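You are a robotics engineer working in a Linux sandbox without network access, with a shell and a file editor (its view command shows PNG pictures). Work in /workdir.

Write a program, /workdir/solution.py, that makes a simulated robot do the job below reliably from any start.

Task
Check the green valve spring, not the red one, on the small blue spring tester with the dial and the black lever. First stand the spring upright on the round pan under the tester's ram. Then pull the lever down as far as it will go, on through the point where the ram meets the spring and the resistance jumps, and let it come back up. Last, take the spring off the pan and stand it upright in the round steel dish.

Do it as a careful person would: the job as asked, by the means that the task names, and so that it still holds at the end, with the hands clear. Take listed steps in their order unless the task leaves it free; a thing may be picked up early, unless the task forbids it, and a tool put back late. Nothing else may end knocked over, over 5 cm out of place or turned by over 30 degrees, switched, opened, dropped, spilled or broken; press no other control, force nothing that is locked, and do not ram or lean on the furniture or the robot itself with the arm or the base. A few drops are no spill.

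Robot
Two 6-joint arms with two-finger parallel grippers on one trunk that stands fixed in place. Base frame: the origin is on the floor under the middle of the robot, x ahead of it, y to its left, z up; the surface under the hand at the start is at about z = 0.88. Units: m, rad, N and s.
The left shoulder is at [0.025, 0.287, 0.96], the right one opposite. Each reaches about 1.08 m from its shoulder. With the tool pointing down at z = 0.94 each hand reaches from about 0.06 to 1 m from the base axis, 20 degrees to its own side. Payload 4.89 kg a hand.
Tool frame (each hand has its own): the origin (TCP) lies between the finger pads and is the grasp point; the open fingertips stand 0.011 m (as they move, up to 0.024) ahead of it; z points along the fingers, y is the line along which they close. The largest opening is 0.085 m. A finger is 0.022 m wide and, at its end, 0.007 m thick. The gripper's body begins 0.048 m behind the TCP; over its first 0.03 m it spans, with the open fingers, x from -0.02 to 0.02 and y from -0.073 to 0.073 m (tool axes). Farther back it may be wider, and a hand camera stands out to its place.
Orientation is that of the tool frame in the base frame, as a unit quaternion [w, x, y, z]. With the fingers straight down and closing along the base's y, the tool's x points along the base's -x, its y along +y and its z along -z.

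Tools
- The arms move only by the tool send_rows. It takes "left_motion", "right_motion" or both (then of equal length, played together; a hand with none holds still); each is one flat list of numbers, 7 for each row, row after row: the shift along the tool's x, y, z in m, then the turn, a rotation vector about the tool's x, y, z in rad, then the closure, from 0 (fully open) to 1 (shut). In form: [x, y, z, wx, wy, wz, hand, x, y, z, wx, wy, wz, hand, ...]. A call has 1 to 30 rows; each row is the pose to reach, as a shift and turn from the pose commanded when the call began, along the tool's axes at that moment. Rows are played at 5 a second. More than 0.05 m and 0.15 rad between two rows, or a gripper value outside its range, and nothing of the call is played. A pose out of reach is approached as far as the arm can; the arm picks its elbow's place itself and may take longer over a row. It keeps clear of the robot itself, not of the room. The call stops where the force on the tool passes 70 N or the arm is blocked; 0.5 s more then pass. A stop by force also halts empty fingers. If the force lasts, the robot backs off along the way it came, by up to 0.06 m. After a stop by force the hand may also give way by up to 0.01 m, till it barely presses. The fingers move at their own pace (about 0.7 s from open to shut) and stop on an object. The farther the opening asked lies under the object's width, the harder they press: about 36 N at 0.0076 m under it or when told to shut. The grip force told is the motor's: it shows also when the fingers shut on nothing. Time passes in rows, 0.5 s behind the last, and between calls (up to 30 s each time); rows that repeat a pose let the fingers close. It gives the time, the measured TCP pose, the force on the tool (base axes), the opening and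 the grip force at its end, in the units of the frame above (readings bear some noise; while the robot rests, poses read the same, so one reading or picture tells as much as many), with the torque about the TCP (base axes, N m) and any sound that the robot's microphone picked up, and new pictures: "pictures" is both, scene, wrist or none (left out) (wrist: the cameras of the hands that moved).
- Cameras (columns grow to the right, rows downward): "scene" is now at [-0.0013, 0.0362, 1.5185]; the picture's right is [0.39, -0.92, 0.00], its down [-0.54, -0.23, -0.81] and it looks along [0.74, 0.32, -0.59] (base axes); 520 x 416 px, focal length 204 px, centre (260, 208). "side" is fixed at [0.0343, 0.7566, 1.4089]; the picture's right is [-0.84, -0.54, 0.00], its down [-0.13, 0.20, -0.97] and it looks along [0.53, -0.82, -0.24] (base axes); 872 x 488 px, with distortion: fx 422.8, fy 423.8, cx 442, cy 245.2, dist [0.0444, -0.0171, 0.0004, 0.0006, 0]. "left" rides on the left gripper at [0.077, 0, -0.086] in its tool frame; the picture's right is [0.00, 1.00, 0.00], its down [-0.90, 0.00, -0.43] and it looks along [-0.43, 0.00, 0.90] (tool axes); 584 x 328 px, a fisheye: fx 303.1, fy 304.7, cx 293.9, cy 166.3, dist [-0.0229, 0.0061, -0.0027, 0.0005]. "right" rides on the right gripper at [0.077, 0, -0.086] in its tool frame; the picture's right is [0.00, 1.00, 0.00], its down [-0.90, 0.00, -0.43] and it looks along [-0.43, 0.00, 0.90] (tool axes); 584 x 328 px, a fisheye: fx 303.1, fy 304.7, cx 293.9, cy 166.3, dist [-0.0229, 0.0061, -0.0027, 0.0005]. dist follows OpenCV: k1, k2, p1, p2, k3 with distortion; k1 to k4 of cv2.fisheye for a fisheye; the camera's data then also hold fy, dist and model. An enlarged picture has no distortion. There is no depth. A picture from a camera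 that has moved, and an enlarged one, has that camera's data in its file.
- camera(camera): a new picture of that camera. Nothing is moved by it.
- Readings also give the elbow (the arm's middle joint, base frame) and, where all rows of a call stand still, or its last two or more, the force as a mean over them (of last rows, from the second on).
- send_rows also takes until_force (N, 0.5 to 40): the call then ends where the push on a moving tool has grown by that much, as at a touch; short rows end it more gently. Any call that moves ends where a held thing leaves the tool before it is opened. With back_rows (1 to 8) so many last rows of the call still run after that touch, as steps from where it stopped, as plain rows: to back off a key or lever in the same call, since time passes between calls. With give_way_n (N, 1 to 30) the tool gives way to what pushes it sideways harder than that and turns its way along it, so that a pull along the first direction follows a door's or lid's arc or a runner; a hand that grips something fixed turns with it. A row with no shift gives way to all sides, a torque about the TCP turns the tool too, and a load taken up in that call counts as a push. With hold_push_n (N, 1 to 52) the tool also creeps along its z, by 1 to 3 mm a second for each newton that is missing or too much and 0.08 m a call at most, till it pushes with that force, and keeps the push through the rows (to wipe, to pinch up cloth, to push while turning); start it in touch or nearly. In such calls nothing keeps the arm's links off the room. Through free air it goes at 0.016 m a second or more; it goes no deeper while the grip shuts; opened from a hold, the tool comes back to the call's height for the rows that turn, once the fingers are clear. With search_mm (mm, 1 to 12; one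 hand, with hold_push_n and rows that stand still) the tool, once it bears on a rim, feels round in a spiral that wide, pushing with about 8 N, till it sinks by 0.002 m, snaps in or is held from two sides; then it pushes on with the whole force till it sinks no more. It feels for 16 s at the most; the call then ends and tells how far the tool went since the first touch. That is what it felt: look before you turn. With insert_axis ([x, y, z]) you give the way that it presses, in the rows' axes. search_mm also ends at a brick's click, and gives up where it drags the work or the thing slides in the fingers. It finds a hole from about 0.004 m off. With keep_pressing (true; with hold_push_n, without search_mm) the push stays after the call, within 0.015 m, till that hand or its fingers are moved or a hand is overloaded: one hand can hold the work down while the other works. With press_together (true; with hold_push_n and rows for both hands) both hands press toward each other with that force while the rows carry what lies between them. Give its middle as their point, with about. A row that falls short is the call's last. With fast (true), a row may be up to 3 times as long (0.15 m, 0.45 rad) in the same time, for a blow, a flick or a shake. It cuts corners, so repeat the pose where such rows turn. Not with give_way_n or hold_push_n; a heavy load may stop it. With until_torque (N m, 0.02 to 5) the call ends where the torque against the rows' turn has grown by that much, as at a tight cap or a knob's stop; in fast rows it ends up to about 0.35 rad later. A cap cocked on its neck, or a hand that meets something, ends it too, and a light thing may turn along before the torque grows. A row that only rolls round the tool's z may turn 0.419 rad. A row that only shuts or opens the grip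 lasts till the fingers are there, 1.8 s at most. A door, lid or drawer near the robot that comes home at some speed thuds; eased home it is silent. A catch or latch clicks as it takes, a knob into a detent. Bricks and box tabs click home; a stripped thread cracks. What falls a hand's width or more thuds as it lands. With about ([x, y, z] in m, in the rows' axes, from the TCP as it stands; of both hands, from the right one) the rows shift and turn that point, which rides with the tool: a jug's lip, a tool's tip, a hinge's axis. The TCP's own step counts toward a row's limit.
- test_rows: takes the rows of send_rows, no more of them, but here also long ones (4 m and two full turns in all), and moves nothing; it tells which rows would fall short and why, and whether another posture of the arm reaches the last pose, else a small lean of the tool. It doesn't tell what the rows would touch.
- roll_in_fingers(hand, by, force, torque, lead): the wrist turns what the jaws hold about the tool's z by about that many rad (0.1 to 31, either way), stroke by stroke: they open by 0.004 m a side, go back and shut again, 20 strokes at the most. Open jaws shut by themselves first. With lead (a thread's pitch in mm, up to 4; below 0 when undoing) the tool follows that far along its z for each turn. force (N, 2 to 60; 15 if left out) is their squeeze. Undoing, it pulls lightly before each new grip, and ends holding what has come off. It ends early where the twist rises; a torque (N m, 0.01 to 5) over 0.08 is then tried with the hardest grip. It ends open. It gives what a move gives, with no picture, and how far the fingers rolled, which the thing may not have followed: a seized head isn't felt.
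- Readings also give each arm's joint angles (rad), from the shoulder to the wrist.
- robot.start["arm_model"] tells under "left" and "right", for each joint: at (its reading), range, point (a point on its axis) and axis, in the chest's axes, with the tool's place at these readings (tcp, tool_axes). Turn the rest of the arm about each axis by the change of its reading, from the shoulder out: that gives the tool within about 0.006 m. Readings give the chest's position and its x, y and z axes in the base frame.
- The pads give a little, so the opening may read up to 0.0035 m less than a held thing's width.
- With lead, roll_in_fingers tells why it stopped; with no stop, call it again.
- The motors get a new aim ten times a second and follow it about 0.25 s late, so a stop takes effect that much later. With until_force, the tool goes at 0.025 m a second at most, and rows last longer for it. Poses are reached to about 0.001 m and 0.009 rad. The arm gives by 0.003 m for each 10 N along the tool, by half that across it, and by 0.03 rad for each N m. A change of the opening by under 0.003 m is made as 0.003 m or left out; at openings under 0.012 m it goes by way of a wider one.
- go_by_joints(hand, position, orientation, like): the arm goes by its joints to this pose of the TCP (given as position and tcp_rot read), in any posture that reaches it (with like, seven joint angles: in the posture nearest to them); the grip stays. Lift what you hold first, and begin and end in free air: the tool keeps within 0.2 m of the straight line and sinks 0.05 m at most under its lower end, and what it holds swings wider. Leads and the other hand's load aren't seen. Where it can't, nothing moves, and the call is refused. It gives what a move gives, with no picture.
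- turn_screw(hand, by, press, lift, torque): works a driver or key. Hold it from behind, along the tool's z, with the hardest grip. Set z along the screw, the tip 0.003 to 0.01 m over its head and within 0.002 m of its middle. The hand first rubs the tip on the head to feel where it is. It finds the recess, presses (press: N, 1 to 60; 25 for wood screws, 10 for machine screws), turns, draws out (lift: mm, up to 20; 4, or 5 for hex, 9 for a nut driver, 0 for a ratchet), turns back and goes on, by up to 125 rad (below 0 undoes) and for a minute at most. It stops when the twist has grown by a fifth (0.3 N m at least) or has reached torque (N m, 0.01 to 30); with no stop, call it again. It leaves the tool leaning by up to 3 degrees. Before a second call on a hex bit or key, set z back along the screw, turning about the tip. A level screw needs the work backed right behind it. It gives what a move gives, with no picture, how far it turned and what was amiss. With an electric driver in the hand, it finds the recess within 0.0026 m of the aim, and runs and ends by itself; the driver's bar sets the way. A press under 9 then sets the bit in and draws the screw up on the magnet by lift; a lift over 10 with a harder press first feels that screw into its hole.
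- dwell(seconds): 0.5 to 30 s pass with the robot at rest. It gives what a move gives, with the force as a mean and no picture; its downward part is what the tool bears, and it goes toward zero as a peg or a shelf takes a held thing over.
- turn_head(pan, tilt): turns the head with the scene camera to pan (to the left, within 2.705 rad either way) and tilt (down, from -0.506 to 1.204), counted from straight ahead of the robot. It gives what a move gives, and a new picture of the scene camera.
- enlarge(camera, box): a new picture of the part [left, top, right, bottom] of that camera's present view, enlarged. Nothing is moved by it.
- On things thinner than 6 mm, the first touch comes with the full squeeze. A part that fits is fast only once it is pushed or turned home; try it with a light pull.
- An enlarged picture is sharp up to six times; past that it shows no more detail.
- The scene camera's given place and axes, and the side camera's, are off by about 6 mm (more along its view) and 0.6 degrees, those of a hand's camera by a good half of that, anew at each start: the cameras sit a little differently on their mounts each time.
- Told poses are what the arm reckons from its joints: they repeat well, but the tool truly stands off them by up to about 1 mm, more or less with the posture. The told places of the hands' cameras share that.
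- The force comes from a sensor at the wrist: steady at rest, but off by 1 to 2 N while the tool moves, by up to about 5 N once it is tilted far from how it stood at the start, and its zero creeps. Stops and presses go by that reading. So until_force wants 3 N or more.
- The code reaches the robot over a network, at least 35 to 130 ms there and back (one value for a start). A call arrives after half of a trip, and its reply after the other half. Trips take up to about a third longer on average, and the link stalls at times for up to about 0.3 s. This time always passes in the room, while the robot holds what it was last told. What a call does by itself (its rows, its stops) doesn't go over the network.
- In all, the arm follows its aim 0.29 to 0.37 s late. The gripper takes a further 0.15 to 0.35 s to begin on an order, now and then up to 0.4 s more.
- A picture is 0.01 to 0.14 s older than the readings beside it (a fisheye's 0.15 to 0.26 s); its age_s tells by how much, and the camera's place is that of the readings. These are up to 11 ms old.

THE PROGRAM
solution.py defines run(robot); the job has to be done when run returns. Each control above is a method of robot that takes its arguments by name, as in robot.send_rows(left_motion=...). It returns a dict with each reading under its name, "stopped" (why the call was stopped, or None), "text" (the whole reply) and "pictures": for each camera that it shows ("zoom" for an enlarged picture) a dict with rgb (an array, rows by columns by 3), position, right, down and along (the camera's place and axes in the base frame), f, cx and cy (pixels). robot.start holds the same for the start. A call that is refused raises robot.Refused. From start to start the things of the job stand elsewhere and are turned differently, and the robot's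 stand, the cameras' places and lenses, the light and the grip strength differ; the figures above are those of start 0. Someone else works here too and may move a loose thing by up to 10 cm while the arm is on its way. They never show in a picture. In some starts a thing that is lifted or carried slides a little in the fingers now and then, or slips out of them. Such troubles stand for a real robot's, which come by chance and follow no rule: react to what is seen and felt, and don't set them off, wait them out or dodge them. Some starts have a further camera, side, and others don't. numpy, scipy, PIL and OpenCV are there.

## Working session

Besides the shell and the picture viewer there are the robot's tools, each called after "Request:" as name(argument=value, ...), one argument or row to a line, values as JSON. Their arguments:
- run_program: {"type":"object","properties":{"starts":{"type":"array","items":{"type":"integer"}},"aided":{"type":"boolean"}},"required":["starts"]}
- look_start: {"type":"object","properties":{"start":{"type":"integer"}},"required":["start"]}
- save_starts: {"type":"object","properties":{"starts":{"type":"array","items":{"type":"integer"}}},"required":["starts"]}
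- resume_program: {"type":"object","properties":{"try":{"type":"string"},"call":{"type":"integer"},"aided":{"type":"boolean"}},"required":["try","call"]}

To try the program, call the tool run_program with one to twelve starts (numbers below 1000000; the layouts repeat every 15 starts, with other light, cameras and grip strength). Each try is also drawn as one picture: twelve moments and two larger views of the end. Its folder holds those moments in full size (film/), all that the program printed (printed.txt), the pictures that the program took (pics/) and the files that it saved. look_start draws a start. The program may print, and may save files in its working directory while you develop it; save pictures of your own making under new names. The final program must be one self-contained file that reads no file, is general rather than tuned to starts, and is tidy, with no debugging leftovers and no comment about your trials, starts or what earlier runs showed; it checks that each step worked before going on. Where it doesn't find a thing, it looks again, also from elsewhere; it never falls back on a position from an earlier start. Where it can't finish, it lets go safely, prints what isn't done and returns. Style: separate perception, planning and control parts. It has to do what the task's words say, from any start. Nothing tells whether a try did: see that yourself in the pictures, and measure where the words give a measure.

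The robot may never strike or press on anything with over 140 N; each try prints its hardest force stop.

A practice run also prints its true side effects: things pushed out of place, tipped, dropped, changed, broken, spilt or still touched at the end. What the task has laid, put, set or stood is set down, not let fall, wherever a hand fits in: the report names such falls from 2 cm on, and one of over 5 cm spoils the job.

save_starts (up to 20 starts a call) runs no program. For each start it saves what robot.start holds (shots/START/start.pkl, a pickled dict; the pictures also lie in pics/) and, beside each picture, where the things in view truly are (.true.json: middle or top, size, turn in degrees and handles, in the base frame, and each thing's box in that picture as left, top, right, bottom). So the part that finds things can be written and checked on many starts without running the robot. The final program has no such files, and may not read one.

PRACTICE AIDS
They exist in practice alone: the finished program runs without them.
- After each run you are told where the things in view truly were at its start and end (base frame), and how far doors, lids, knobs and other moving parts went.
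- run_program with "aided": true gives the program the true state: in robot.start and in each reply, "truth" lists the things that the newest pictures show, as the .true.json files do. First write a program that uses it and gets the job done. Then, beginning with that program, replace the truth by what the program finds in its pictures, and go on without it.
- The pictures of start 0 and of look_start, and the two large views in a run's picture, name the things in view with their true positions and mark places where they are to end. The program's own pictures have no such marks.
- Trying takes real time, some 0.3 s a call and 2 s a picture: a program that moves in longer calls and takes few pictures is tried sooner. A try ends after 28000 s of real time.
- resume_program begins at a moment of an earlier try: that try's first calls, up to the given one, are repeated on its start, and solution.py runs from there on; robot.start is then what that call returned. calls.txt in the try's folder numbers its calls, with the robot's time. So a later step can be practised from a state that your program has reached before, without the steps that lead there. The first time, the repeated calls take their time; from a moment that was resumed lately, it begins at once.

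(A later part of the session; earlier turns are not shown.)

```bash
cd /workdir && cat src/c_things.py src/c_world.py src/c_zeyes.py
```

```text
def find_lever(view, tester):
    """How far down the lever is, or None if its black handle does not show."""
    angles = np.arange(-2, 78) * DEG
    poses = tester @ lever_swing(angles)
    core = apply(poses, np.linspace(LEVER_HANDLE.start, LEVER_HANDLE.end, 10)[1:-1])
    aside = unit(np.cross(core[:, -1] - core[:, 0], view.eye - core[:, 0]))[:, None]
    dark = view.maps[..., DARK] * view.free
    inner, outer = (sum(view.sample(dark, view.project(core + side * offset * aside)).mean(1)
                        for side in (-1, 1)) / 2 for offset in (0.008, 0.021))
    scores = inner - outer
    if scores.max() < 0.4:
        return None
    guess = angles[scores.argmax()]

    def outline(eye):
        rims = [circle_outline(end, LEVER_REST, LEVER_HANDLE.radius, 16, colour=DARK)
                for end in (LEVER_HANDLE.start, LEVER_HANDLE.end)]
        return np.vstack([rod_outline(LEVER_HANDLE, eye, 8, colour=DARK),
                          end_outline(rims[0], -LEVER_REST, eye), end_outline(rims[1], LEVER_REST, eye)])

    pose, quality = fit_outline([view], outline, lambda values: tester @ lever_swing(guess + values[0]),
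                                [0.1], [0.008, 0.004])
    return angle_about(-tester[:3, 1], Z, pose[:3, 2]) if quality > 0.35 else None


# ---- The dish -------------------------------------------------------------------------

def find_dish(view, tester):
    """The middle of the dish, a round of steel with wood about it, or None."""
    spots = apply(tester, lattice(*WORK_AREA, [0]))
    spots = spots[Group(tester, [PLATE]).distance(spots) > DISH_FLOOR_RADIUS - 0.02]
    ring = turn(Z, np.arange(24) * np.pi / 12)[:, :, 0]
    inner = np.vstack([ring * radius + DISH_HEIGHT * Z for radius in (0.02, 0.045, 0.065)])
    outer = ring * (DISH_RADIUS + 0.014) + DISH_HEIGHT * Z / 2
    seen = view.free * (1 - view.cover([apply(tester, box.skin(0.05)) for box in (PLATE, BASE)]))
    steel = np.maximum(view.maps[..., STEEL], view.maps[..., GREEN])
    scores = np.ones(len(spots))
    for image, mask, points in ((steel, view.free, inner), (view.maps[..., WOOD], seen, outer)):
        pixels = view.project(spots[:, None] + points)
        shown = view.sample(mask, pixels).mean(1)
        scores *= view.sample(image * mask, pixels).mean(1) / np.maximum(shown, 0.5)
    if scores.max() < 0.35:
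        return None
    guess = spots[scores.argmax()]
    rim = circle_outline(DISH_HEIGHT * Z, Z, DISH_RADIUS, 72)
    pose, quality = fit_outline([view], lambda eye: rim, lambda values: pose_of(guess + [*values, 0]),
                                [0.02, 0.02], [0.014, 0.009, 0.005, 0.003])
    shown = view.sample(view.free, view.project(apply(pose, rim[:, :3]))).mean()
    return pose[:3, 3] if quality > 0.45 and shown > 0.5 else None


# ---- The springs ----------------------------------------------------------------------

class SpringEvidence:
    """Scores poses of a spring by casting the rays of a patch of pixels at them."""

    def __init__(self, view, paint, middle, solids):
        half = 0.055 * view.pixels_per_metre(middle)
        pixels = view.project(middle) + lattice(*[np.linspace(-half, half, 44)] * 2)
        pixels = pixels[view.sample(view.free, pixels) > 0.5]
        self.view, self.rays = view, view.rays(pixels)
        self.cell = (2 * half / 43 / view.focal[0]) ** 2
        self.depth = trace(solids, view.eye, self.rays) + 0.004
        maps = view.sample(view.maps, pixels)
        self.painted = maps[:, paint]
        black = maps[:, DARK] * (1 - maps[:, WOOD])
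        coil = 2 * self.painted - (1 - self.painted) * (1 - black)
        cap = 1.5 * maps[:, STEEL] * (1 - self.painted) - 1
        foot = 1.3 * black * (1 - self.painted) - 1
        self.gains = np.stack([foot, coil, cap]).astype(np.float32)

    def parts(self, poses):
        """For each pose and ray: 0 foot, 1 coil, 2 cap, and whether the ray shows it."""
        eye = rotate(np.swapaxes(poses[:, :3, :3], 1, 2), self.view.eye - poses[:, :3, 3])
        ex, ey, ez = eye.T[:, :, None].astype(np.float32)
        dx, dy, dz = np.moveaxis((self.rays @ poses[:, :3, :3]).astype(np.float32), -1, 0)
        flat = dx ** 2 + dy ** 2 + 1e-9
        closest = -(ex * dx + ey * dy) / flat
        inside = SPRING_RADIUS ** 2 - (ex + closest * dx) ** 2 - (ey + closest * dy) ** 2
        half = np.sqrt(np.maximum(inside, 0) / flat)
        ends = -ez / (dz + 1e-9), (SPRING_LENGTH - ez) / (dz + 1e-9)
        entry = np.maximum(closest - half, np.minimum(*ends))
        shown = (entry < np.minimum(closest + half, np.maximum(*ends))) & (entry < self.depth)
        height = ez + entry * dz
        return (height > SPRING_DISC).astype(int) + (height > SPRING_LENGTH - SPRING_DISC), shown

    def score(self, poses):
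        parts, shown = self.parts(poses)
        return np.sum(self.gains[parts, np.arange(len(self.rays))] * shown, axis=1)

    def climb(self, place, values, steps):
        """The best pose near the given values, by ever finer grids, with its score."""
        grid = lattice(*[np.arange(-2, 3) * step if step else [0] for step in steps])
        for scale in (1, 0.5, 0.25, 0.1):
            scores = self.score(place(values + scale * grid))
            values = values + scale * grid[scores.argmax()]
        return values, scores.max()

    def convinced(self, pose):
        """Whether enough painted coil shows there, and little paint beside it."""
        parts, shown = self.parts(pose[None])
        coil = (shown & (parts == 1))[0]
        paint = self.painted[coil].sum()
        area = paint * self.cell * np.sum((pose[:3, 3] - self.view.eye) ** 2)
        return (area > 6e-5 and paint > 0.2 * coil.sum() and paint > 0.5 * self.painted.sum()
                and self.score(pose[None])[0] > 0.1 * shown.sum())


def spring_outline(eye):
    cap = circle_outline(SPRING_LENGTH * Z, Z, SPRING_RADIUS, 40)
    foot = circle_outline(0 * Z, Z, SPRING_RADIUS, 32)
    coil = Rod(SPRING_DISC * Z, (SPRING_LENGTH - SPRING_DISC) * Z, COIL_RADIUS)
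    pieces = [cap if eye[2] > SPRING_LENGTH else end_outline(cap, Z, eye), end_outline(foot, -Z, eye)]
    if np.hypot(*eye[:2]) > 2 * SPRING_RADIUS:
        pieces.append(rod_outline(coil, eye, 10))
    return np.vstack(pieces)


def resting_poses(values, tester, solids):
    """Spring poses for rows of x and y of its middle, its heading and its tilt."""
    axes = turn(Z, values[..., 2]) @ turn(Y, values[..., 3])
    middle = values[..., :3] * [1, 1, 0] + (tester[2, 3] + 0.1) * Z
    drop = np.minimum(trace(solids, middle, -Z), 0.1)
    rise = np.where(np.abs(axes[..., 2, 2]) > 0.5, SPRING_LENGTH / 2, SPRING_RADIUS)
    middle = middle + (rise - drop)[..., None] * Z
    return pose_of(middle - axes[..., 2] * SPRING_LENGTH / 2, axes)


def paint_blobs(view, paint):
    """The middle pixels of the larger patches of a paint, largest first."""
    mask = (view.maps[..., paint] * view.free > 0.4).astype(np.uint8)
    count, labels = cv2.connectedComponents(cv2.dilate(mask, np.ones((9, 9))))
    areas = ndimage.sum_labels(mask, labels, np.arange(1, count))
    return [np.array(ndimage.center_of_mass(mask, labels, index + 1))[::-1]
            for index in np.argsort(-areas)[:5] if areas[index] > 8]


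def find_spring(view, paint, tester, solids):
    """The pose of the spring of that paint, standing, lying or on its cap, or None."""
    def place(values):
        return resting_poses(values, tester, solids)

    stances = [[(0, 0)], [(0, np.pi)], [(k * np.pi / 8, np.pi / 2) for k in range(16)]]
    offsets = lattice(*[np.linspace(-0.018, 0.018, 5)] * 2)
    for blob in paint_blobs(view, paint):
        middles = [view.at_height(blob, tester[2, 3] + lift + 0.022) for lift in (0, PAN_SEAT.end[2])]
        local = apply(inverse(tester), middles)
        if not in_work_area(local[0]) and BASE.distance(local[1]) > 0.06:
            continue
        middles = middles if BASE.distance(local[1]) < 0.06 else middles[:1]
        evidence = SpringEvidence(view, paint, middles[-1], solids)
        fits = []
        for middle, stance in product(middles, stances):
            starts = np.array([(*(middle[:2] + offset), *way) for offset in offsets for way in stance])
            steps = [0.005, 0.005, 0.15 * (len(stance) > 1), 0]
            fits.append(evidence.climb(place, starts[evidence.score(place(starts)).argmax()], steps))
        values, _ = max(fits, key=lambda fit: fit[1])
        if evidence.convinced(place(values)):
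            return fit_outline([view], spring_outline, lambda change: place(values + [*change, 0]),
                               [0.002, 0.002, 0.05], [0.003, 0.002, 0.0012])[0]
    return None


def between_fingers(held):
    """A spring's pose in the tool frame, squared up as the flat pads make it."""
    axis = unit(held[:3, 2] * [1, 0, 1])
    return pose_of(held[:3, 3] * [1, 0, 1], np.column_stack([np.cross(Y, axis), Y, axis]))


def find_held_spring(view, tool, expected, opening):
    """The green spring's pose in the tool frame, near the expected one, or None."""
    centre = pose_of(apply(expected, [SPRING_LENGTH / 2 * Z])[0])

    def place(values):
        slide = pose_of(values[..., :3], turn(Y, values[..., 3]))
        return tool @ centre @ slide @ inverse(centre) @ expected

    evidence = SpringEvidence(view, GREEN, (tool @ centre)[:3, 3], [Group(tool, finger_boxes(opening))])
    slides = np.linspace(-0.02, 0.02, 9)
    starts = lattice(slides, [0], slides, np.linspace(-0.9, 0.9, 13))
    scores = evidence.score(place(starts))
    values, _ = evidence.climb(place, starts[scores.argmax()], [0.003, 0.002, 0.003, 0.08])
    if not evidence.convinced(place(values)):
        return None
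    pose, _ = fit_outline([view], spring_outline, lambda change: place(values + change),
                          [0.003, 0.003, 0.003, 0.08], [0.003, 0.002, 0.001, 0.0007])
    return between_fingers(inverse(tool) @ pose)


# ---- Everything else on the bench -----------------------------------------------------

class Clutter:
    """The room that other things may take up: all that hides the bench top's wood.

    Each sighting is a view with the point clouds of the known things in it, which count
    as see-through. What lies behind the work area is taken to be solid.
    """
    CELL = 0.01

    def __init__(self, tester, sightings):
        self.tester = tester
        ticks = [np.arange(-0.5, 0.16, self.CELL), np.arange(-0.7, 0.7, self.CELL),
                 np.arange(0, 0.36, self.CELL)]
        self.corner = np.array([tick[0] for tick in ticks])
        cells = apply(tester, lattice(*ticks)).reshape(*map(len, ticks), 3)
        clear = np.zeros(cells.shape[:3], bool)
        for view, known in sightings:
            bare = (view.maps[..., WOOD] > 0.5) | (cv2.dilate(view.cover(known), np.ones((7, 7))) > 0)
            bare = cv2.morphologyEx(bare.astype(np.float32), cv2.MORPH_OPEN, np.ones((5, 5)))
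            clear |= view.sample(bare * view.free, view.project(cells)) > 0.5
        self.wood = ndimage.binary_opening(clear[..., 0], np.ones((3, 3)), border_value=1)
        clear[..., 0] = self.wood
        on_bench = np.cumsum(self.wood[:, np.abs(ticks[1]) < 0.3].mean(1) > 0.5) > 2
        taken = (np.cumsum(clear, axis=2) == 0) & on_bench[:, None, None]
        taken[..., 1:] |= taken[..., :-1].copy()
        self.gaps = (ndimage.distance_transform_edt(~taken) - 0.5) * self.CELL

    def _indices(self, points):
        local = (points - self.tester[:3, 3]) @ self.tester[:3, :3]
        return local, np.moveaxis((local - self.corner) / self.CELL, -1, 0)

    def distance(self, points):
        local, indices = self._indices(points)
        inside = np.clip(indices.T, 0, np.array(self.gaps.shape) - 1).T
        gaps = np.hypot(ndimage.map_coordinates(self.gaps, inside, order=1),
                        np.linalg.norm(indices - inside, axis=0) * self.CELL)
        return np.minimum(gaps, TESTER_BACK - local[..., 0])

    def elbow_room(self, points):
        """How far the bare bench top reaches round each point."""
        room = ndimage.distance_transform_edt(self.wood) * self.CELL
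        return ndimage.map_coordinates(room, self._indices(points)[1][:2], order=1)


@dataclass
class World:
    """What is known of the bench. A thing that has not been found is None."""
    tester: np.ndarray
    clutter: Clutter = None
    dish: np.ndarray = None
    green: np.ndarray = None
    reds: tuple = ()  # every place where a red spring was seen
    lever: float = 0.0

    def supports(self):
        """The things that a spring can stand on or be hidden by."""
        dish = [] if self.dish is None else [Group(pose_of(self.dish), DISH)]
        return [Group(self.tester, TESTER_BODY + (PAN_SEAT,))] + dish

    def obstacles(self):
        """All but the lever and the green spring, which the hand has to close in on."""
        bench = Box((-2, -2, 0), (2, 2, self.tester[2, 3]))
        return self.supports() + [Group(red, [SPRING]) for red in self.reds] + [bench, self.clutter]

    def clouds(self):
        """Convex clouds of points that cover the known things."""
        placed = [(self.tester, TESTER_BODY), (self.tester @ lever_swing(self.lever), TESTER_LEVER),
                  *((spring, [SPRING]) for spring in (self.green, *self.reds)),
                  (None if self.dish is None else pose_of(self.dish), DISH)]
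        return [apply(pose, solid.skin(0.02))
                for pose, solids in placed if pose is not None for solid in solids]

    def update(self, view, holding=False):
        """Take in what a view shows of the loose things; tells whether the green one shows."""
        dish = find_dish(view, self.tester)
        self.dish = self.dish if dish is None else dish
        red = find_spring(view, RED, self.tester, self.supports())
        if red is not None:
            self.reds = (*(old for old in self.reds
                           if np.linalg.norm(spring_middle(old) - spring_middle(red)) > 0.025), red)
        green = None if holding else find_spring(view, GREEN, self.tester, self.supports())
        self.green = self.green if green is None else green
        return green is not None


class Eyes:
    """Takes pictures and keeps the corrections of the cameras' mounts."""

    def __init__(self, robot):
        self.robot = robot
        self.mounts = {name: np.zeros(6) for name in ("scene", "left", "right")}
        self.head = View(robot.start["pictures"]["scene"], "scene")

    def _view(self, camera, box=None, hand_parts=()):
        if box is None:
            picture = self.robot.camera(camera=camera)["pictures"][camera]
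        else:
            box = [int(edge) for edge in box]
            picture = self.robot.enlarge(camera=camera, box=box)["pictures"]["zoom"]
        return View(picture, camera, self.mounts[camera], hand_parts)

    def from_hand(self, hand, wide=False):
        """The hand camera's whole picture, or its middle square enlarged."""
        height, width = self.robot.start["pictures"][hand.name]["rgb"].shape[:2]
        box = None if wide else [(width - height) / 2, 0, (width + height) / 2, height]
        parts = [apply(hand.pose, part.skin(0.05)) for part in finger_boxes(hand.opening)]
        return self._view(hand.name, box, parts)

    def turn_head(self, pan, tilt):
        reply = self.robot.turn_head(pan=float(pan), tilt=float(np.clip(tilt, 0, 1.2)))
        self.head = View(reply["pictures"]["scene"], "scene")
        return self.head

    def face(self, point):
        x, y, z = point - self.head.eye
        self.turn_head(np.arctan2(y, x), np.arctan2(-z, np.hypot(x, y)))

    def from_head(self, points):
        """The head camera's picture, enlarged to where the points show."""
        pixels = np.clip(self.head.project(points), 0, self.head.size)
        return self._view("scene", [*pixels.min(0), *pixels.max(0)])

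    def overview(self, tester):
        return self.from_head(apply(tester, lattice([-0.38, 0.12], [-0.48, 0.48], [0, 0.15])))

    def search_tester(self):
        """The tester's pose to a centimetre or two, from the head camera, or None."""
        start_pan = np.arctan2(self.head.pose[1, 2], self.head.pose[0, 2])
        for turn_by, tilt in [(None, None), *product((0, 0.6, -0.6, 1.2, -1.2), (0.6, 0.35))]:
            view = self.head if turn_by is None else self.turn_head(start_pan + turn_by, tilt)
            guess = spot_tester(view)
            if guess is None:
                continue
            self.face(apply(guess, [(-0.1, 0, 0.05)])[0])
            closer = self.from_head(apply(guess, lattice([-0.16, 0.16], [-0.2, 0.2], [0, 0.33])))
            tester, quality = fit_tester([closer], guess, [0.03, 0.02, 0.012, 0.008, 0.005])
            if quality > 0.5:
                return tester, closer
        return None
```

```bash
cd /workdir && cat src/d_planning.py
```

```text
# ======================================================================================
# Planning
# ======================================================================================

JOINTS = [0, 1, 3, 4, 5, 6]  # of the seven readings, the six that move
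WRIST_SINGULAR = 0.3
NEAR_OPENING = 0.056
SPRING_WIDTH = 2 * COIL_RADIUS
HANDLE_WIDTH = 2 * LEVER_HANDLE.radius
LEAST_GAP = 0.0035
TRAVEL_GAP = 0.022
LIFT = 0.005
PARKED = np.array([-0.15, -0.15, 0.85, 0.7, 1.57, -0.15])


def swing(axis, a, b, value, sign):
    """An angle about the axis that turns a till its product with b has the given value."""
    fixed = dot(axis, a) * dot(axis, b)
    cosine, sine = dot(a, b) - fixed, dot(np.cross(a, b), axis)
    with np.errstate(invalid="ignore"):
        return np.arctan2(sine, cosine) + sign * np.arccos((value - fixed) / np.hypot(cosine, sine))


class Arm:
    """Kinematics of an arm with three parallel middle joints, and balls along its links."""

    def __init__(self, model, chest):
        self.zero = np.array(model["at"])[JOINTS]
        self.limits = np.array(model["range"])[JOINTS].T
        self.points = apply(chest, np.array(model["point"])[JOINTS])
        self.axes = unit(np.array(model["axis"])[JOINTS] @ chest[:3, :3].T)
        tool_turn = Rotation.from_matrix(np.array(model["tool_axes"]).T).as_matrix()
        self.tool_zero = chest @ pose_of(model["tcp"], tool_turn)
        base, shoulder, elbow, first, second, flange = self.points
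        self.wrist = second + self.axes[4] * ((flange - second) @ self.axes[4])
        self.branch = min(product((1, -1), repeat=2), key=lambda branch: min(
            np.nan_to_num(np.abs(self._solve(self.tool_zero, flip, branch) - self.zero).sum(), nan=99)
            for flip in (1, -1)))
        inward = self.axes[1] * ((shoulder - elbow) @ self.axes[1])
        rods = [(0, base, base - 0.1 * Z, 0.075), (1, shoulder, elbow + inward, 0.062),
                (2, elbow + inward, elbow, 0.062), (2, elbow, first, 0.05),
                (3, first - 0.03 * unit(second - first), second, 0.048),
                (4, second - 0.03 * unit(self.wrist - second), self.wrist, 0.048),
                (4, self.wrist - 0.03 * unit(flange - self.wrist), (self.wrist + flange) / 2, 0.046)]
        balls = [(link, centre, radius) for link, start, end, radius in rods for centre
                 in np.linspace(start, end, int(np.linalg.norm(end - start) / 0.04) + 2)]
        balls += [(5, centre, radius) for centre, radius
                  in zip(apply(self.tool_zero, HAND_BALLS.centres), HAND_BALLS.radii)]
        self.ball_links, self.ball_centres, self.ball_radii = map(np.array, zip(*balls))

    def _links(self, angles):
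        links = [np.eye(4)]
        for point, axis, angle in zip(self.points, self.axes, np.moveaxis(angles - self.zero, -1, 0)):
            axes = turn(axis, angle)
            links.append(links[-1] @ pose_of(point - axes @ point, axes))
        return np.stack(links[1:], -3)

    def tool(self, angles):
        return self._links(angles)[..., 5, :, :] @ self.tool_zero

    def balls(self, angles):
        links = self._links(angles)[..., self.ball_links, :, :]
        return rotate(links[..., :3, :3], self.ball_centres) + links[..., :3, 3]

    def _solve(self, poses, flip, branch):
        p, w = self.points, self.axes
        moved = poses @ inverse(self.tool_zero)
        wrist = apply(moved, [self.wrist])[..., 0, :] - p[0]
        first = swing(w[0], w[1], wrist, w[1] @ (self.wrist - p[0]), branch[0])
        rest = turn(w[0], -first) @ moved[..., :3, :3]
        fifth = swing(w[4], w[5], w[1], (rest @ w[5]) @ w[1], flip)
        middle = angle_about(w[1], turn(w[4], fifth) @ w[5], rest @ w[5])
        sixth = angle_about(w[5], w[4], turn(w[4], -fifth) @ turn(w[1], -middle) @ rest @ w[4])
        reach = (p[0] - p[1] + rotate(turn(w[0], -first), wrist)
                 - turn(w[1], middle) @ (self.wrist - p[3]))
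        upper, lower = p[2] - p[1], p[3] - p[2]
        third = swing(w[2], lower, upper, (dot(reach, reach) - upper @ upper - lower @ lower) / 2,
                      branch[1])
        second = angle_about(w[1], upper + turn(w[2], third) @ lower, reach)
        fourth = (middle - second - third * (w[1] @ w[2])) * (w[1] @ w[3])
        angles = self.zero + np.stack([first, second, third, fourth, fifth, sixth], -1)
        return self.limits.mean(0) + wrap(angles - self.limits.mean(0))

    def solve(self, poses, flip):
        """Joint angles for tool poses, with the wrist flipped either way; NaN out of reach."""
        return self._solve(poses, flip, self.branch)

    def flip_of(self, angles):
        return min((1, -1), key=lambda flip: np.nan_to_num(
            effort(angles, self.solve(self.tool(angles), flip)), nan=99))

    def slack(self, angles):
        """How far (rad) the arm is from a joint's stop, a straight elbow or a straight wrist."""
        room = np.minimum(angles - self.limits[0], self.limits[1] - angles).min(-1) - 0.1
        room = np.minimum(room, np.minimum(angles[..., 2], np.abs(angles[..., 4])) - WRIST_SINGULAR)
        return np.nan_to_num(room, nan=-1)

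    def follows(self, angles):
        """The least slack along paths of joint angles; below zero where a path jumps."""
        smooth = np.abs(np.diff(angles, axis=-2)).max((-1, -2)) < 0.6
        return np.where(smooth, self.slack(angles).min(-1), -1)


def joint_line(start, end):
    return np.linspace(start, end, int(effort(start, end) / 0.025) + 2)[1:]


def effort(start, end):
    return np.abs(end - start) @ [1, 1, 1, 0.5, 0.5, 0.3]


def grip_on_spring(pitch, height, setback):
    """The tool's pose in the spring's frame."""
    axes = tool_axes(0, pitch * DEG)
    return pose_of(height * Z - setback * axes[:, 2], axes)


SIDE_GRIPS = [grip_on_spring(pitch, height, setback)
              for pitch, height, setback in ((23, 0.023, 0.008), (20, 0.028, 0.008), (27, 0.022, 0.01))]
STEEP_GRIPS = [grip_on_spring(pitch, 0.028, 0.006) for pitch in (35, 50, 65, 90)]
LYING_GRIPS = [grip_on_spring(pitch, 0.026, 0.012) for pitch in (15, 22, 30, 45)]
ROUND_ABOUT = pose_of(axes=turn(Z, np.arange(36) * 10 * DEG))


@dataclass
class Way:
    """Straight legs from a hover pose in free air, by a corner, to a pose at work."""
    poses: np.ndarray
    angles: np.ndarray  # at the hover pose
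    gap: float
    worth: float


@dataclass
class Transfer:
    """How to take the spring with a grip, and the spring poses that it then goes to."""
    grip: np.ndarray
    pick: Way
    goals: np.ndarray
    worth: float
    direct: bool = False


class Planner:
    """Finds poses and paths for one arm that keep clear of the world and of the robot."""

    def __init__(self, world, arm, angles, other_arm, held=None):
        self.world, self.arm, self.angles, self.held = world, arm, angles, held
        self.fixed = world.obstacles()
        self.robot = [other_arm, *TRUNK]
        self.lever = [Group(world.tester @ lever_swing(world.lever), TESTER_LEVER)]
        self.spring = [] if world.green is None else [Group(world.green, [SPRING])]

    # ---- Gaps -------------------------------------------------------------------------

    def hand_gap(self, poses, opening, solids):
        return nearest(solids, apply(poses, hand_points(round(opening, 3)))).min(-1)

    def load_gap(self, poses, held):
        points = apply(poses @ held, SPRING.skin(0.012))
        return nearest(self.fixed + self.lever, points).min(-1)

    def arm_gap(self, angles):
        arm, links = self.arm, self.arm.ball_links
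        centres, radii = arm.balls(angles), arm.ball_radii
        beyond_elbow = (links >= 2) & (links < 5)
        room = nearest(self.fixed + self.lever + self.spring, centres[..., beyond_elbow, :])
        gaps = [room - radii[beyond_elbow],
                nearest(self.robot, centres[..., links >= 2, :]) - radii[links >= 2] - 0.01]
        for inner, outer in ((links <= 2, links == 5), (links <= 1, links >= 3)):
            spans = np.linalg.norm(centres[..., inner, None, :] - centres[..., None, outer, :], axis=-1)
            gaps.append((spans - radii[inner, None] - radii[outer]).min(-1) + 0.005)
        return np.concatenate(gaps, -1).min(-1)

    def travel_gap(self, angles, opening):
        poses = self.arm.tool(angles)
        gap = np.minimum(self.arm_gap(angles),
                         self.hand_gap(poses, opening, self.fixed + self.lever + self.spring))
        return gap if self.held is None else np.minimum(gap, self.load_gap(poses, self.held) + 0.005)

    # ---- Travel through free air ------------------------------------------------------

    def _leave(self, angles, offset):
        """Joint angles along a straight shift of the tool, or None."""
        start = self.arm.tool(angles)
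        poses = line(start, shifted(start, offset), 0.012)
        path = np.vstack([angles, self.arm.solve(poses, self.arm.flip_of(angles))])
        return path if self.arm.follows(path) > -0.08 else None

    def _detours(self, goal):
        back = -self.world.tester[:3, 0]
        offsets = [rise * Z + retreat * back for rise, retreat in
                   ((0, 0), (0.04, 0), (0, 0.06), (0.08, 0.04), (0.15, 0), (0.15, 0.1), (0.25, 0.1))]
        outs = [self._leave(self.angles, offset) for offset in offsets]
        ins = [self._leave(goal, offset) for offset in offsets]
        pairs = sorted(product(range(len(offsets)), repeat=2), key=sum)
        pairs = [(outs[i], ins[j][::-1]) for i, j in pairs if outs[i] is not None and ins[j] is not None]
        yield joint_line(self.angles, goal)
        for out, back_in in pairs:
            yield np.vstack([out, joint_line(out[-1], back_in[0]), back_in])
        chance = np.random.default_rng(0)
        for _ in range(150 if pairs else 0):
            out, back_in = pairs[chance.integers(len(pairs))]
            via = (out[-1] + back_in[0]) / 2 + chance.normal(0, [0.3, 0.3, 0.4, 0.8, 0.8, 0.8])
            via = np.clip(via, self.arm.limits[0] + 0.3, self.arm.limits[1] - 0.3)
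            if abs(via[4]) > WRIST_SINGULAR:
                yield np.vstack([out, joint_line(out[-1], via), joint_line(via, back_in[0]), back_in])

    def travel(self, goal, opening):
        """A path of joint angles to the goal and the gap at each of its steps, or None."""
        ends = np.array([self.angles, goal])
        end_gaps, end_places = self.travel_gap(ends, opening), self.arm.tool(ends)[:, :3, 3]
        for path in self._detours(goal):
            spans = np.linalg.norm(self.arm.tool(path)[:, None, :3, 3] - end_places, axis=-1)
            needed = np.minimum((end_gaps - 0.002 + 0.05 * spans).min(1), TRAVEL_GAP)
            needed[np.abs(path[:, 4]) < WRIST_SINGULAR] = 0.03
            if np.all(self.travel_gap(path[::8], opening) > needed[::8]):
                gaps = self.travel_gap(path, opening)
                if np.all(gaps > needed):
                    return path, gaps
        return None

    def viewpoints(self, target, heading, pitch, distance):
        """Joint angles from which the hand's camera sees a target, nearest to the wish first."""
        changes = lattice(np.arange(-60, 61, 12), [-12, 0, 12, 24], [-0.06, 0, 0.06])
        wishes = changes + [heading, pitch, distance]
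        axes = self.world.tester[:3, :3] @ tool_axes(wishes[:, 0] * DEG, (wishes[:, 1] - 22) * DEG)
        eyes = target - wishes[:, 2:] * rotate(axes, turn(Y, -22 * DEG) @ Z)
        poses = pose_of(eyes - axes @ HAND_CAMERA[:3, 3], axes)
        found = []
        for flip in (1, -1):
            angles = self.arm.solve(poses, flip)
            usable = self.arm.slack(angles) > 0.05
            angles, miss = angles[usable], np.abs(changes[usable]) @ [1 / 12, 1 / 8, 10]
            clear = self.travel_gap(angles, FULL_OPENING) > 0.04 if usable.any() else usable[:0]
            costs = miss + 0.3 * effort(self.angles, angles) + 3 * (angles[:, 4] > 0)
            found += zip(costs[clear], angles[clear])
        return [angles for _, angles in sorted(found, key=lambda pair: pair[0])[:4]]

    # ---- Taking and setting down the spring -------------------------------------------

    def way_to(self, finals, flip, start, held=None):
        """The best way to any of the tool poses, to take the spring or to set it down."""
        solids = self.fixed + self.lever
        angles = self.arm.solve(finals, flip)
        finals = finals[self.arm.slack(angles) > 0]
        gaps = np.full(len(finals), np.inf)
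        for opening in (NEAR_OPENING, SPRING_WIDTH):
            if len(finals):
                gaps = np.minimum(gaps, self.hand_gap(finals, opening, solids))
                finals, gaps = finals[gaps > LEAST_GAP], gaps[gaps > LEAST_GAP]
        if not len(finals):
            return None
        promise = np.minimum(gaps, 0.012) - 0.001 * effort(start, self.arm.solve(finals, flip))
        finals, gaps = (values[np.argsort(-promise)[:14]] for values in (finals, gaps))
        back = -finals[:, None, :3, 2]
        lifts = np.array([LIFT, LIFT, 0.055])[:, None] * Z
        hovers = lifts + np.concatenate([0.08 * back + 0.03 * Z, 0.12 * back * [1, 1, 0],
                                         0.06 * back], 1)
        corners = np.stack(np.broadcast_arrays(hovers, lifts, 0 * Z), 2)
        between = np.concatenate([np.linspace(hovers, corners[:, :, 1], 8, axis=2),
                                  corners[:, :, 1:2] * [[0.7], [0.4]]], 2)
        poses = shifted(finals[:, None, None], between)
        angles = self.arm.solve(poses, flip)
        slack = self.arm.follows(angles)
        angles = np.nan_to_num(angles)
        gaps = np.minimum(gaps[:, None], self.hand_gap(poses, NEAR_OPENING, solids).min(-1))
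        gaps = np.minimum(gaps, self.arm_gap(angles[:, :, ::3]).min(-1) - 0.008)
        if held is not None:
            gaps = np.minimum(gaps, self.load_gap(poses[:, :, :8], held).min(-1) * 2)
        roomy = (self.hand_gap(poses[:, :, 0], NEAR_OPENING, solids) > 0.015) & (
            np.linalg.norm(hovers, axis=-1) > 0.08)
        worth = (np.minimum(gaps, 0.012) + 0.1 * np.minimum(gaps, 0.03) + 0.01 * np.minimum(slack, 0.3)
                 - 0.001 * effort(start, angles[:, :, 0]))
        worth[~roomy | (slack < 0) | (gaps < LEAST_GAP)] = -np.inf
        best = np.unravel_index(worth.argmax(), worth.shape)
        if worth[best] == -np.inf:
            return None
        return Way(shifted(finals[best[0]], corners[best]), angles[best][0], gaps[best], worth[best])

    def way_to_set_down(self, goals, grip, flip, start):
        finals = (goals[:, None] @ ROUND_ABOUT @ grip).reshape(-1, 4, 4)
        return self.way_to(finals[np.abs(finals[:, 2, 1]) < 0.1], flip, start, inverse(grip))

    def way_to_unload(self, goals):
        """The way to set the held spring down at a goal or, failing that, on the bench."""
        grip, flip = inverse(self.held), self.arm.flip_of(self.angles)
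        spots = self.free_spots(self.arm.tool(self.angles)[:3, 3])
        for places in [goals] + [pose_of(spot)[None] for spot in spots]:
            way = self.way_to_set_down(places, grip, flip, self.angles)
            if way:
                return way
        return None

    def transfer(self, spring, goals, grips):
        """The best way to take the spring that also lets it be set down at a goal, or None."""
        options = []
        for grip, flip in product(grips, (1, -1)):
            finals = spring @ ROUND_ABOUT @ grip
            pick = self.way_to(finals[np.abs(finals[:, 2, 1]) < 0.1], flip, self.angles)
            put = pick and self.way_to_set_down(goals, grip, flip, pick.angles)
            if put:
                options.append(Transfer(grip, pick, goals, pick.worth + put.worth))
        return max(options, key=lambda option: option.worth, default=None)

    def free_spots(self, near):
        """Places on the bench with room all round, best first."""
        spots = apply(self.world.tester, lattice(np.arange(-0.3, -0.1, 0.02),
                                                 np.arange(-0.3, 0.3, 0.02), [0]))
        others = [solid for solid in self.fixed if not isinstance(solid, Box)]
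        room = np.minimum(nearest(others, spots + 0.02 * Z), 0.11)
        worth = (room + np.minimum(self.world.clutter.elbow_room(spots), 0.08)
                 - 0.1 * np.linalg.norm(spots - near, axis=1))
        worth[(room < 0.045) | (self.world.clutter.elbow_room(spots) < 0.04)] = -np.inf
        chosen = []
        while worth.max() > -np.inf and len(chosen) < 4:
            chosen.append(spots[worth.argmax()])
            worth[np.linalg.norm(spots - chosen[-1], axis=1) < 0.06] = -np.inf
        return chosen

    def next_transfer(self, goals):
        """The move that brings the spring to a goal, or else nearer to it by way of the bench."""
        spring = self.world.green
        standing, lying = is_upright(spring), abs(spring[2, 2]) < 0.5
        grips = SIDE_GRIPS + STEEP_GRIPS if standing else LYING_GRIPS
        if standing or lying:
            direct = self.transfer(spring, goals, grips)
            if direct:
                return replace(direct, direct=True)
        for spot in self.free_spots(spring[:3, 3]):
            stand = pose_of(spot)
            if not (standing or lying):
                axes = turn(Z, np.arange(12) * 30 * DEG) @ turn(Y, np.pi / 2)
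                lie = pose_of(spot + SPRING_RADIUS * Z - axes[:, :, 2] * SPRING_LENGTH / 2, axes)
                step = self.transfer(spring @ UPSIDE_DOWN, lie, LYING_GRIPS)
                if step:
                    return replace(step, grip=UPSIDE_DOWN @ step.grip, goals=lie @ UPSIDE_DOWN)
            elif self.transfer(stand, goals, SIDE_GRIPS[:2] + STEEP_GRIPS[1:2]):
                step = self.transfer(spring, stand[None], grips)
                if step:
                    return step
        return None

    # ---- The lever --------------------------------------------------------------------

    def way_to_lever(self):
        """A grip on the handle that the arm can keep all through the lever's travel, or None."""
        handle = pose_of(PIVOT + 0.176 * LEVER_REST,
                         np.column_stack([np.cross(np.cross(-Y, LEVER_REST), -LEVER_REST),
                                          np.cross(-Y, LEVER_REST), -LEVER_REST]))
        sweep = self.world.tester @ lever_swing(np.linspace(0, LEVER_TRAVEL + 4 * DEG, 12))
        options = []
        for roll, lean, side, flip in product(np.arange(-90, 91, 30), (-65, -50, -35, -20, 20, 35, 50, 65),
                                              (0, np.pi), (1, -1)):
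            grip = handle @ pose_of(axes=turn(Z, roll * DEG) @ turn(Y, lean * DEG) @ turn(Z, side))
            grip = grip @ pose_of(-0.002 * Z)
            final = self.world.tester @ lever_swing(self.world.lever) @ grip
            approach = final @ pose_of(np.linspace(-0.08, 0, 5)[:, None] * Z)
            angles = [self.arm.solve(poses, flip) for poses in (approach, sweep @ grip)]
            slack = min(self.arm.follows(path) for path in angles)
            if slack < 0 or self.hand_gap(approach, NEAR_OPENING, self.lever).min() < LEAST_GAP:
                continue
            gap = min(self.hand_gap(np.vstack([approach, sweep @ grip]), NEAR_OPENING,
                                    self.fixed + self.spring).min(),
                      self.arm_gap(np.vstack(angles)).min())
            if gap > 0.01:
                worth = (min(gap, 0.03) + 0.05 * min(slack, 0.3) - 0.00015 * abs(roll)
                         - 0.0001 * abs(abs(lean) - 50) - 0.001 * effort(self.angles, angles[0][0]))
                options.append(Way(approach[::2], angles[0][0], gap, worth))
        return max(options, key=lambda way: way.worth, default=None)


def pan_goals(world):
    return (world.tester @ pose_of(PAN_SEAT.end))[None]


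def is_on_pan(world):
    foot = apply(inverse(world.tester), [world.green[:3, 3]])[0]
    return is_upright(world.green) and np.linalg.norm(foot - PAN_SEAT.end) < 0.009


def is_in_dish(world):
    return is_upright(world.green) and np.linalg.norm(world.green[:3, 3] - world.dish) < 0.035


def dish_goals(world):
    offsets = np.vstack([0 * X, 0.012 * turn(Z, np.arange(6) * 60 * DEG)[:, :, 0]])
    return pose_of(world.dish + DISH_FLOOR * Z + offsets)
```

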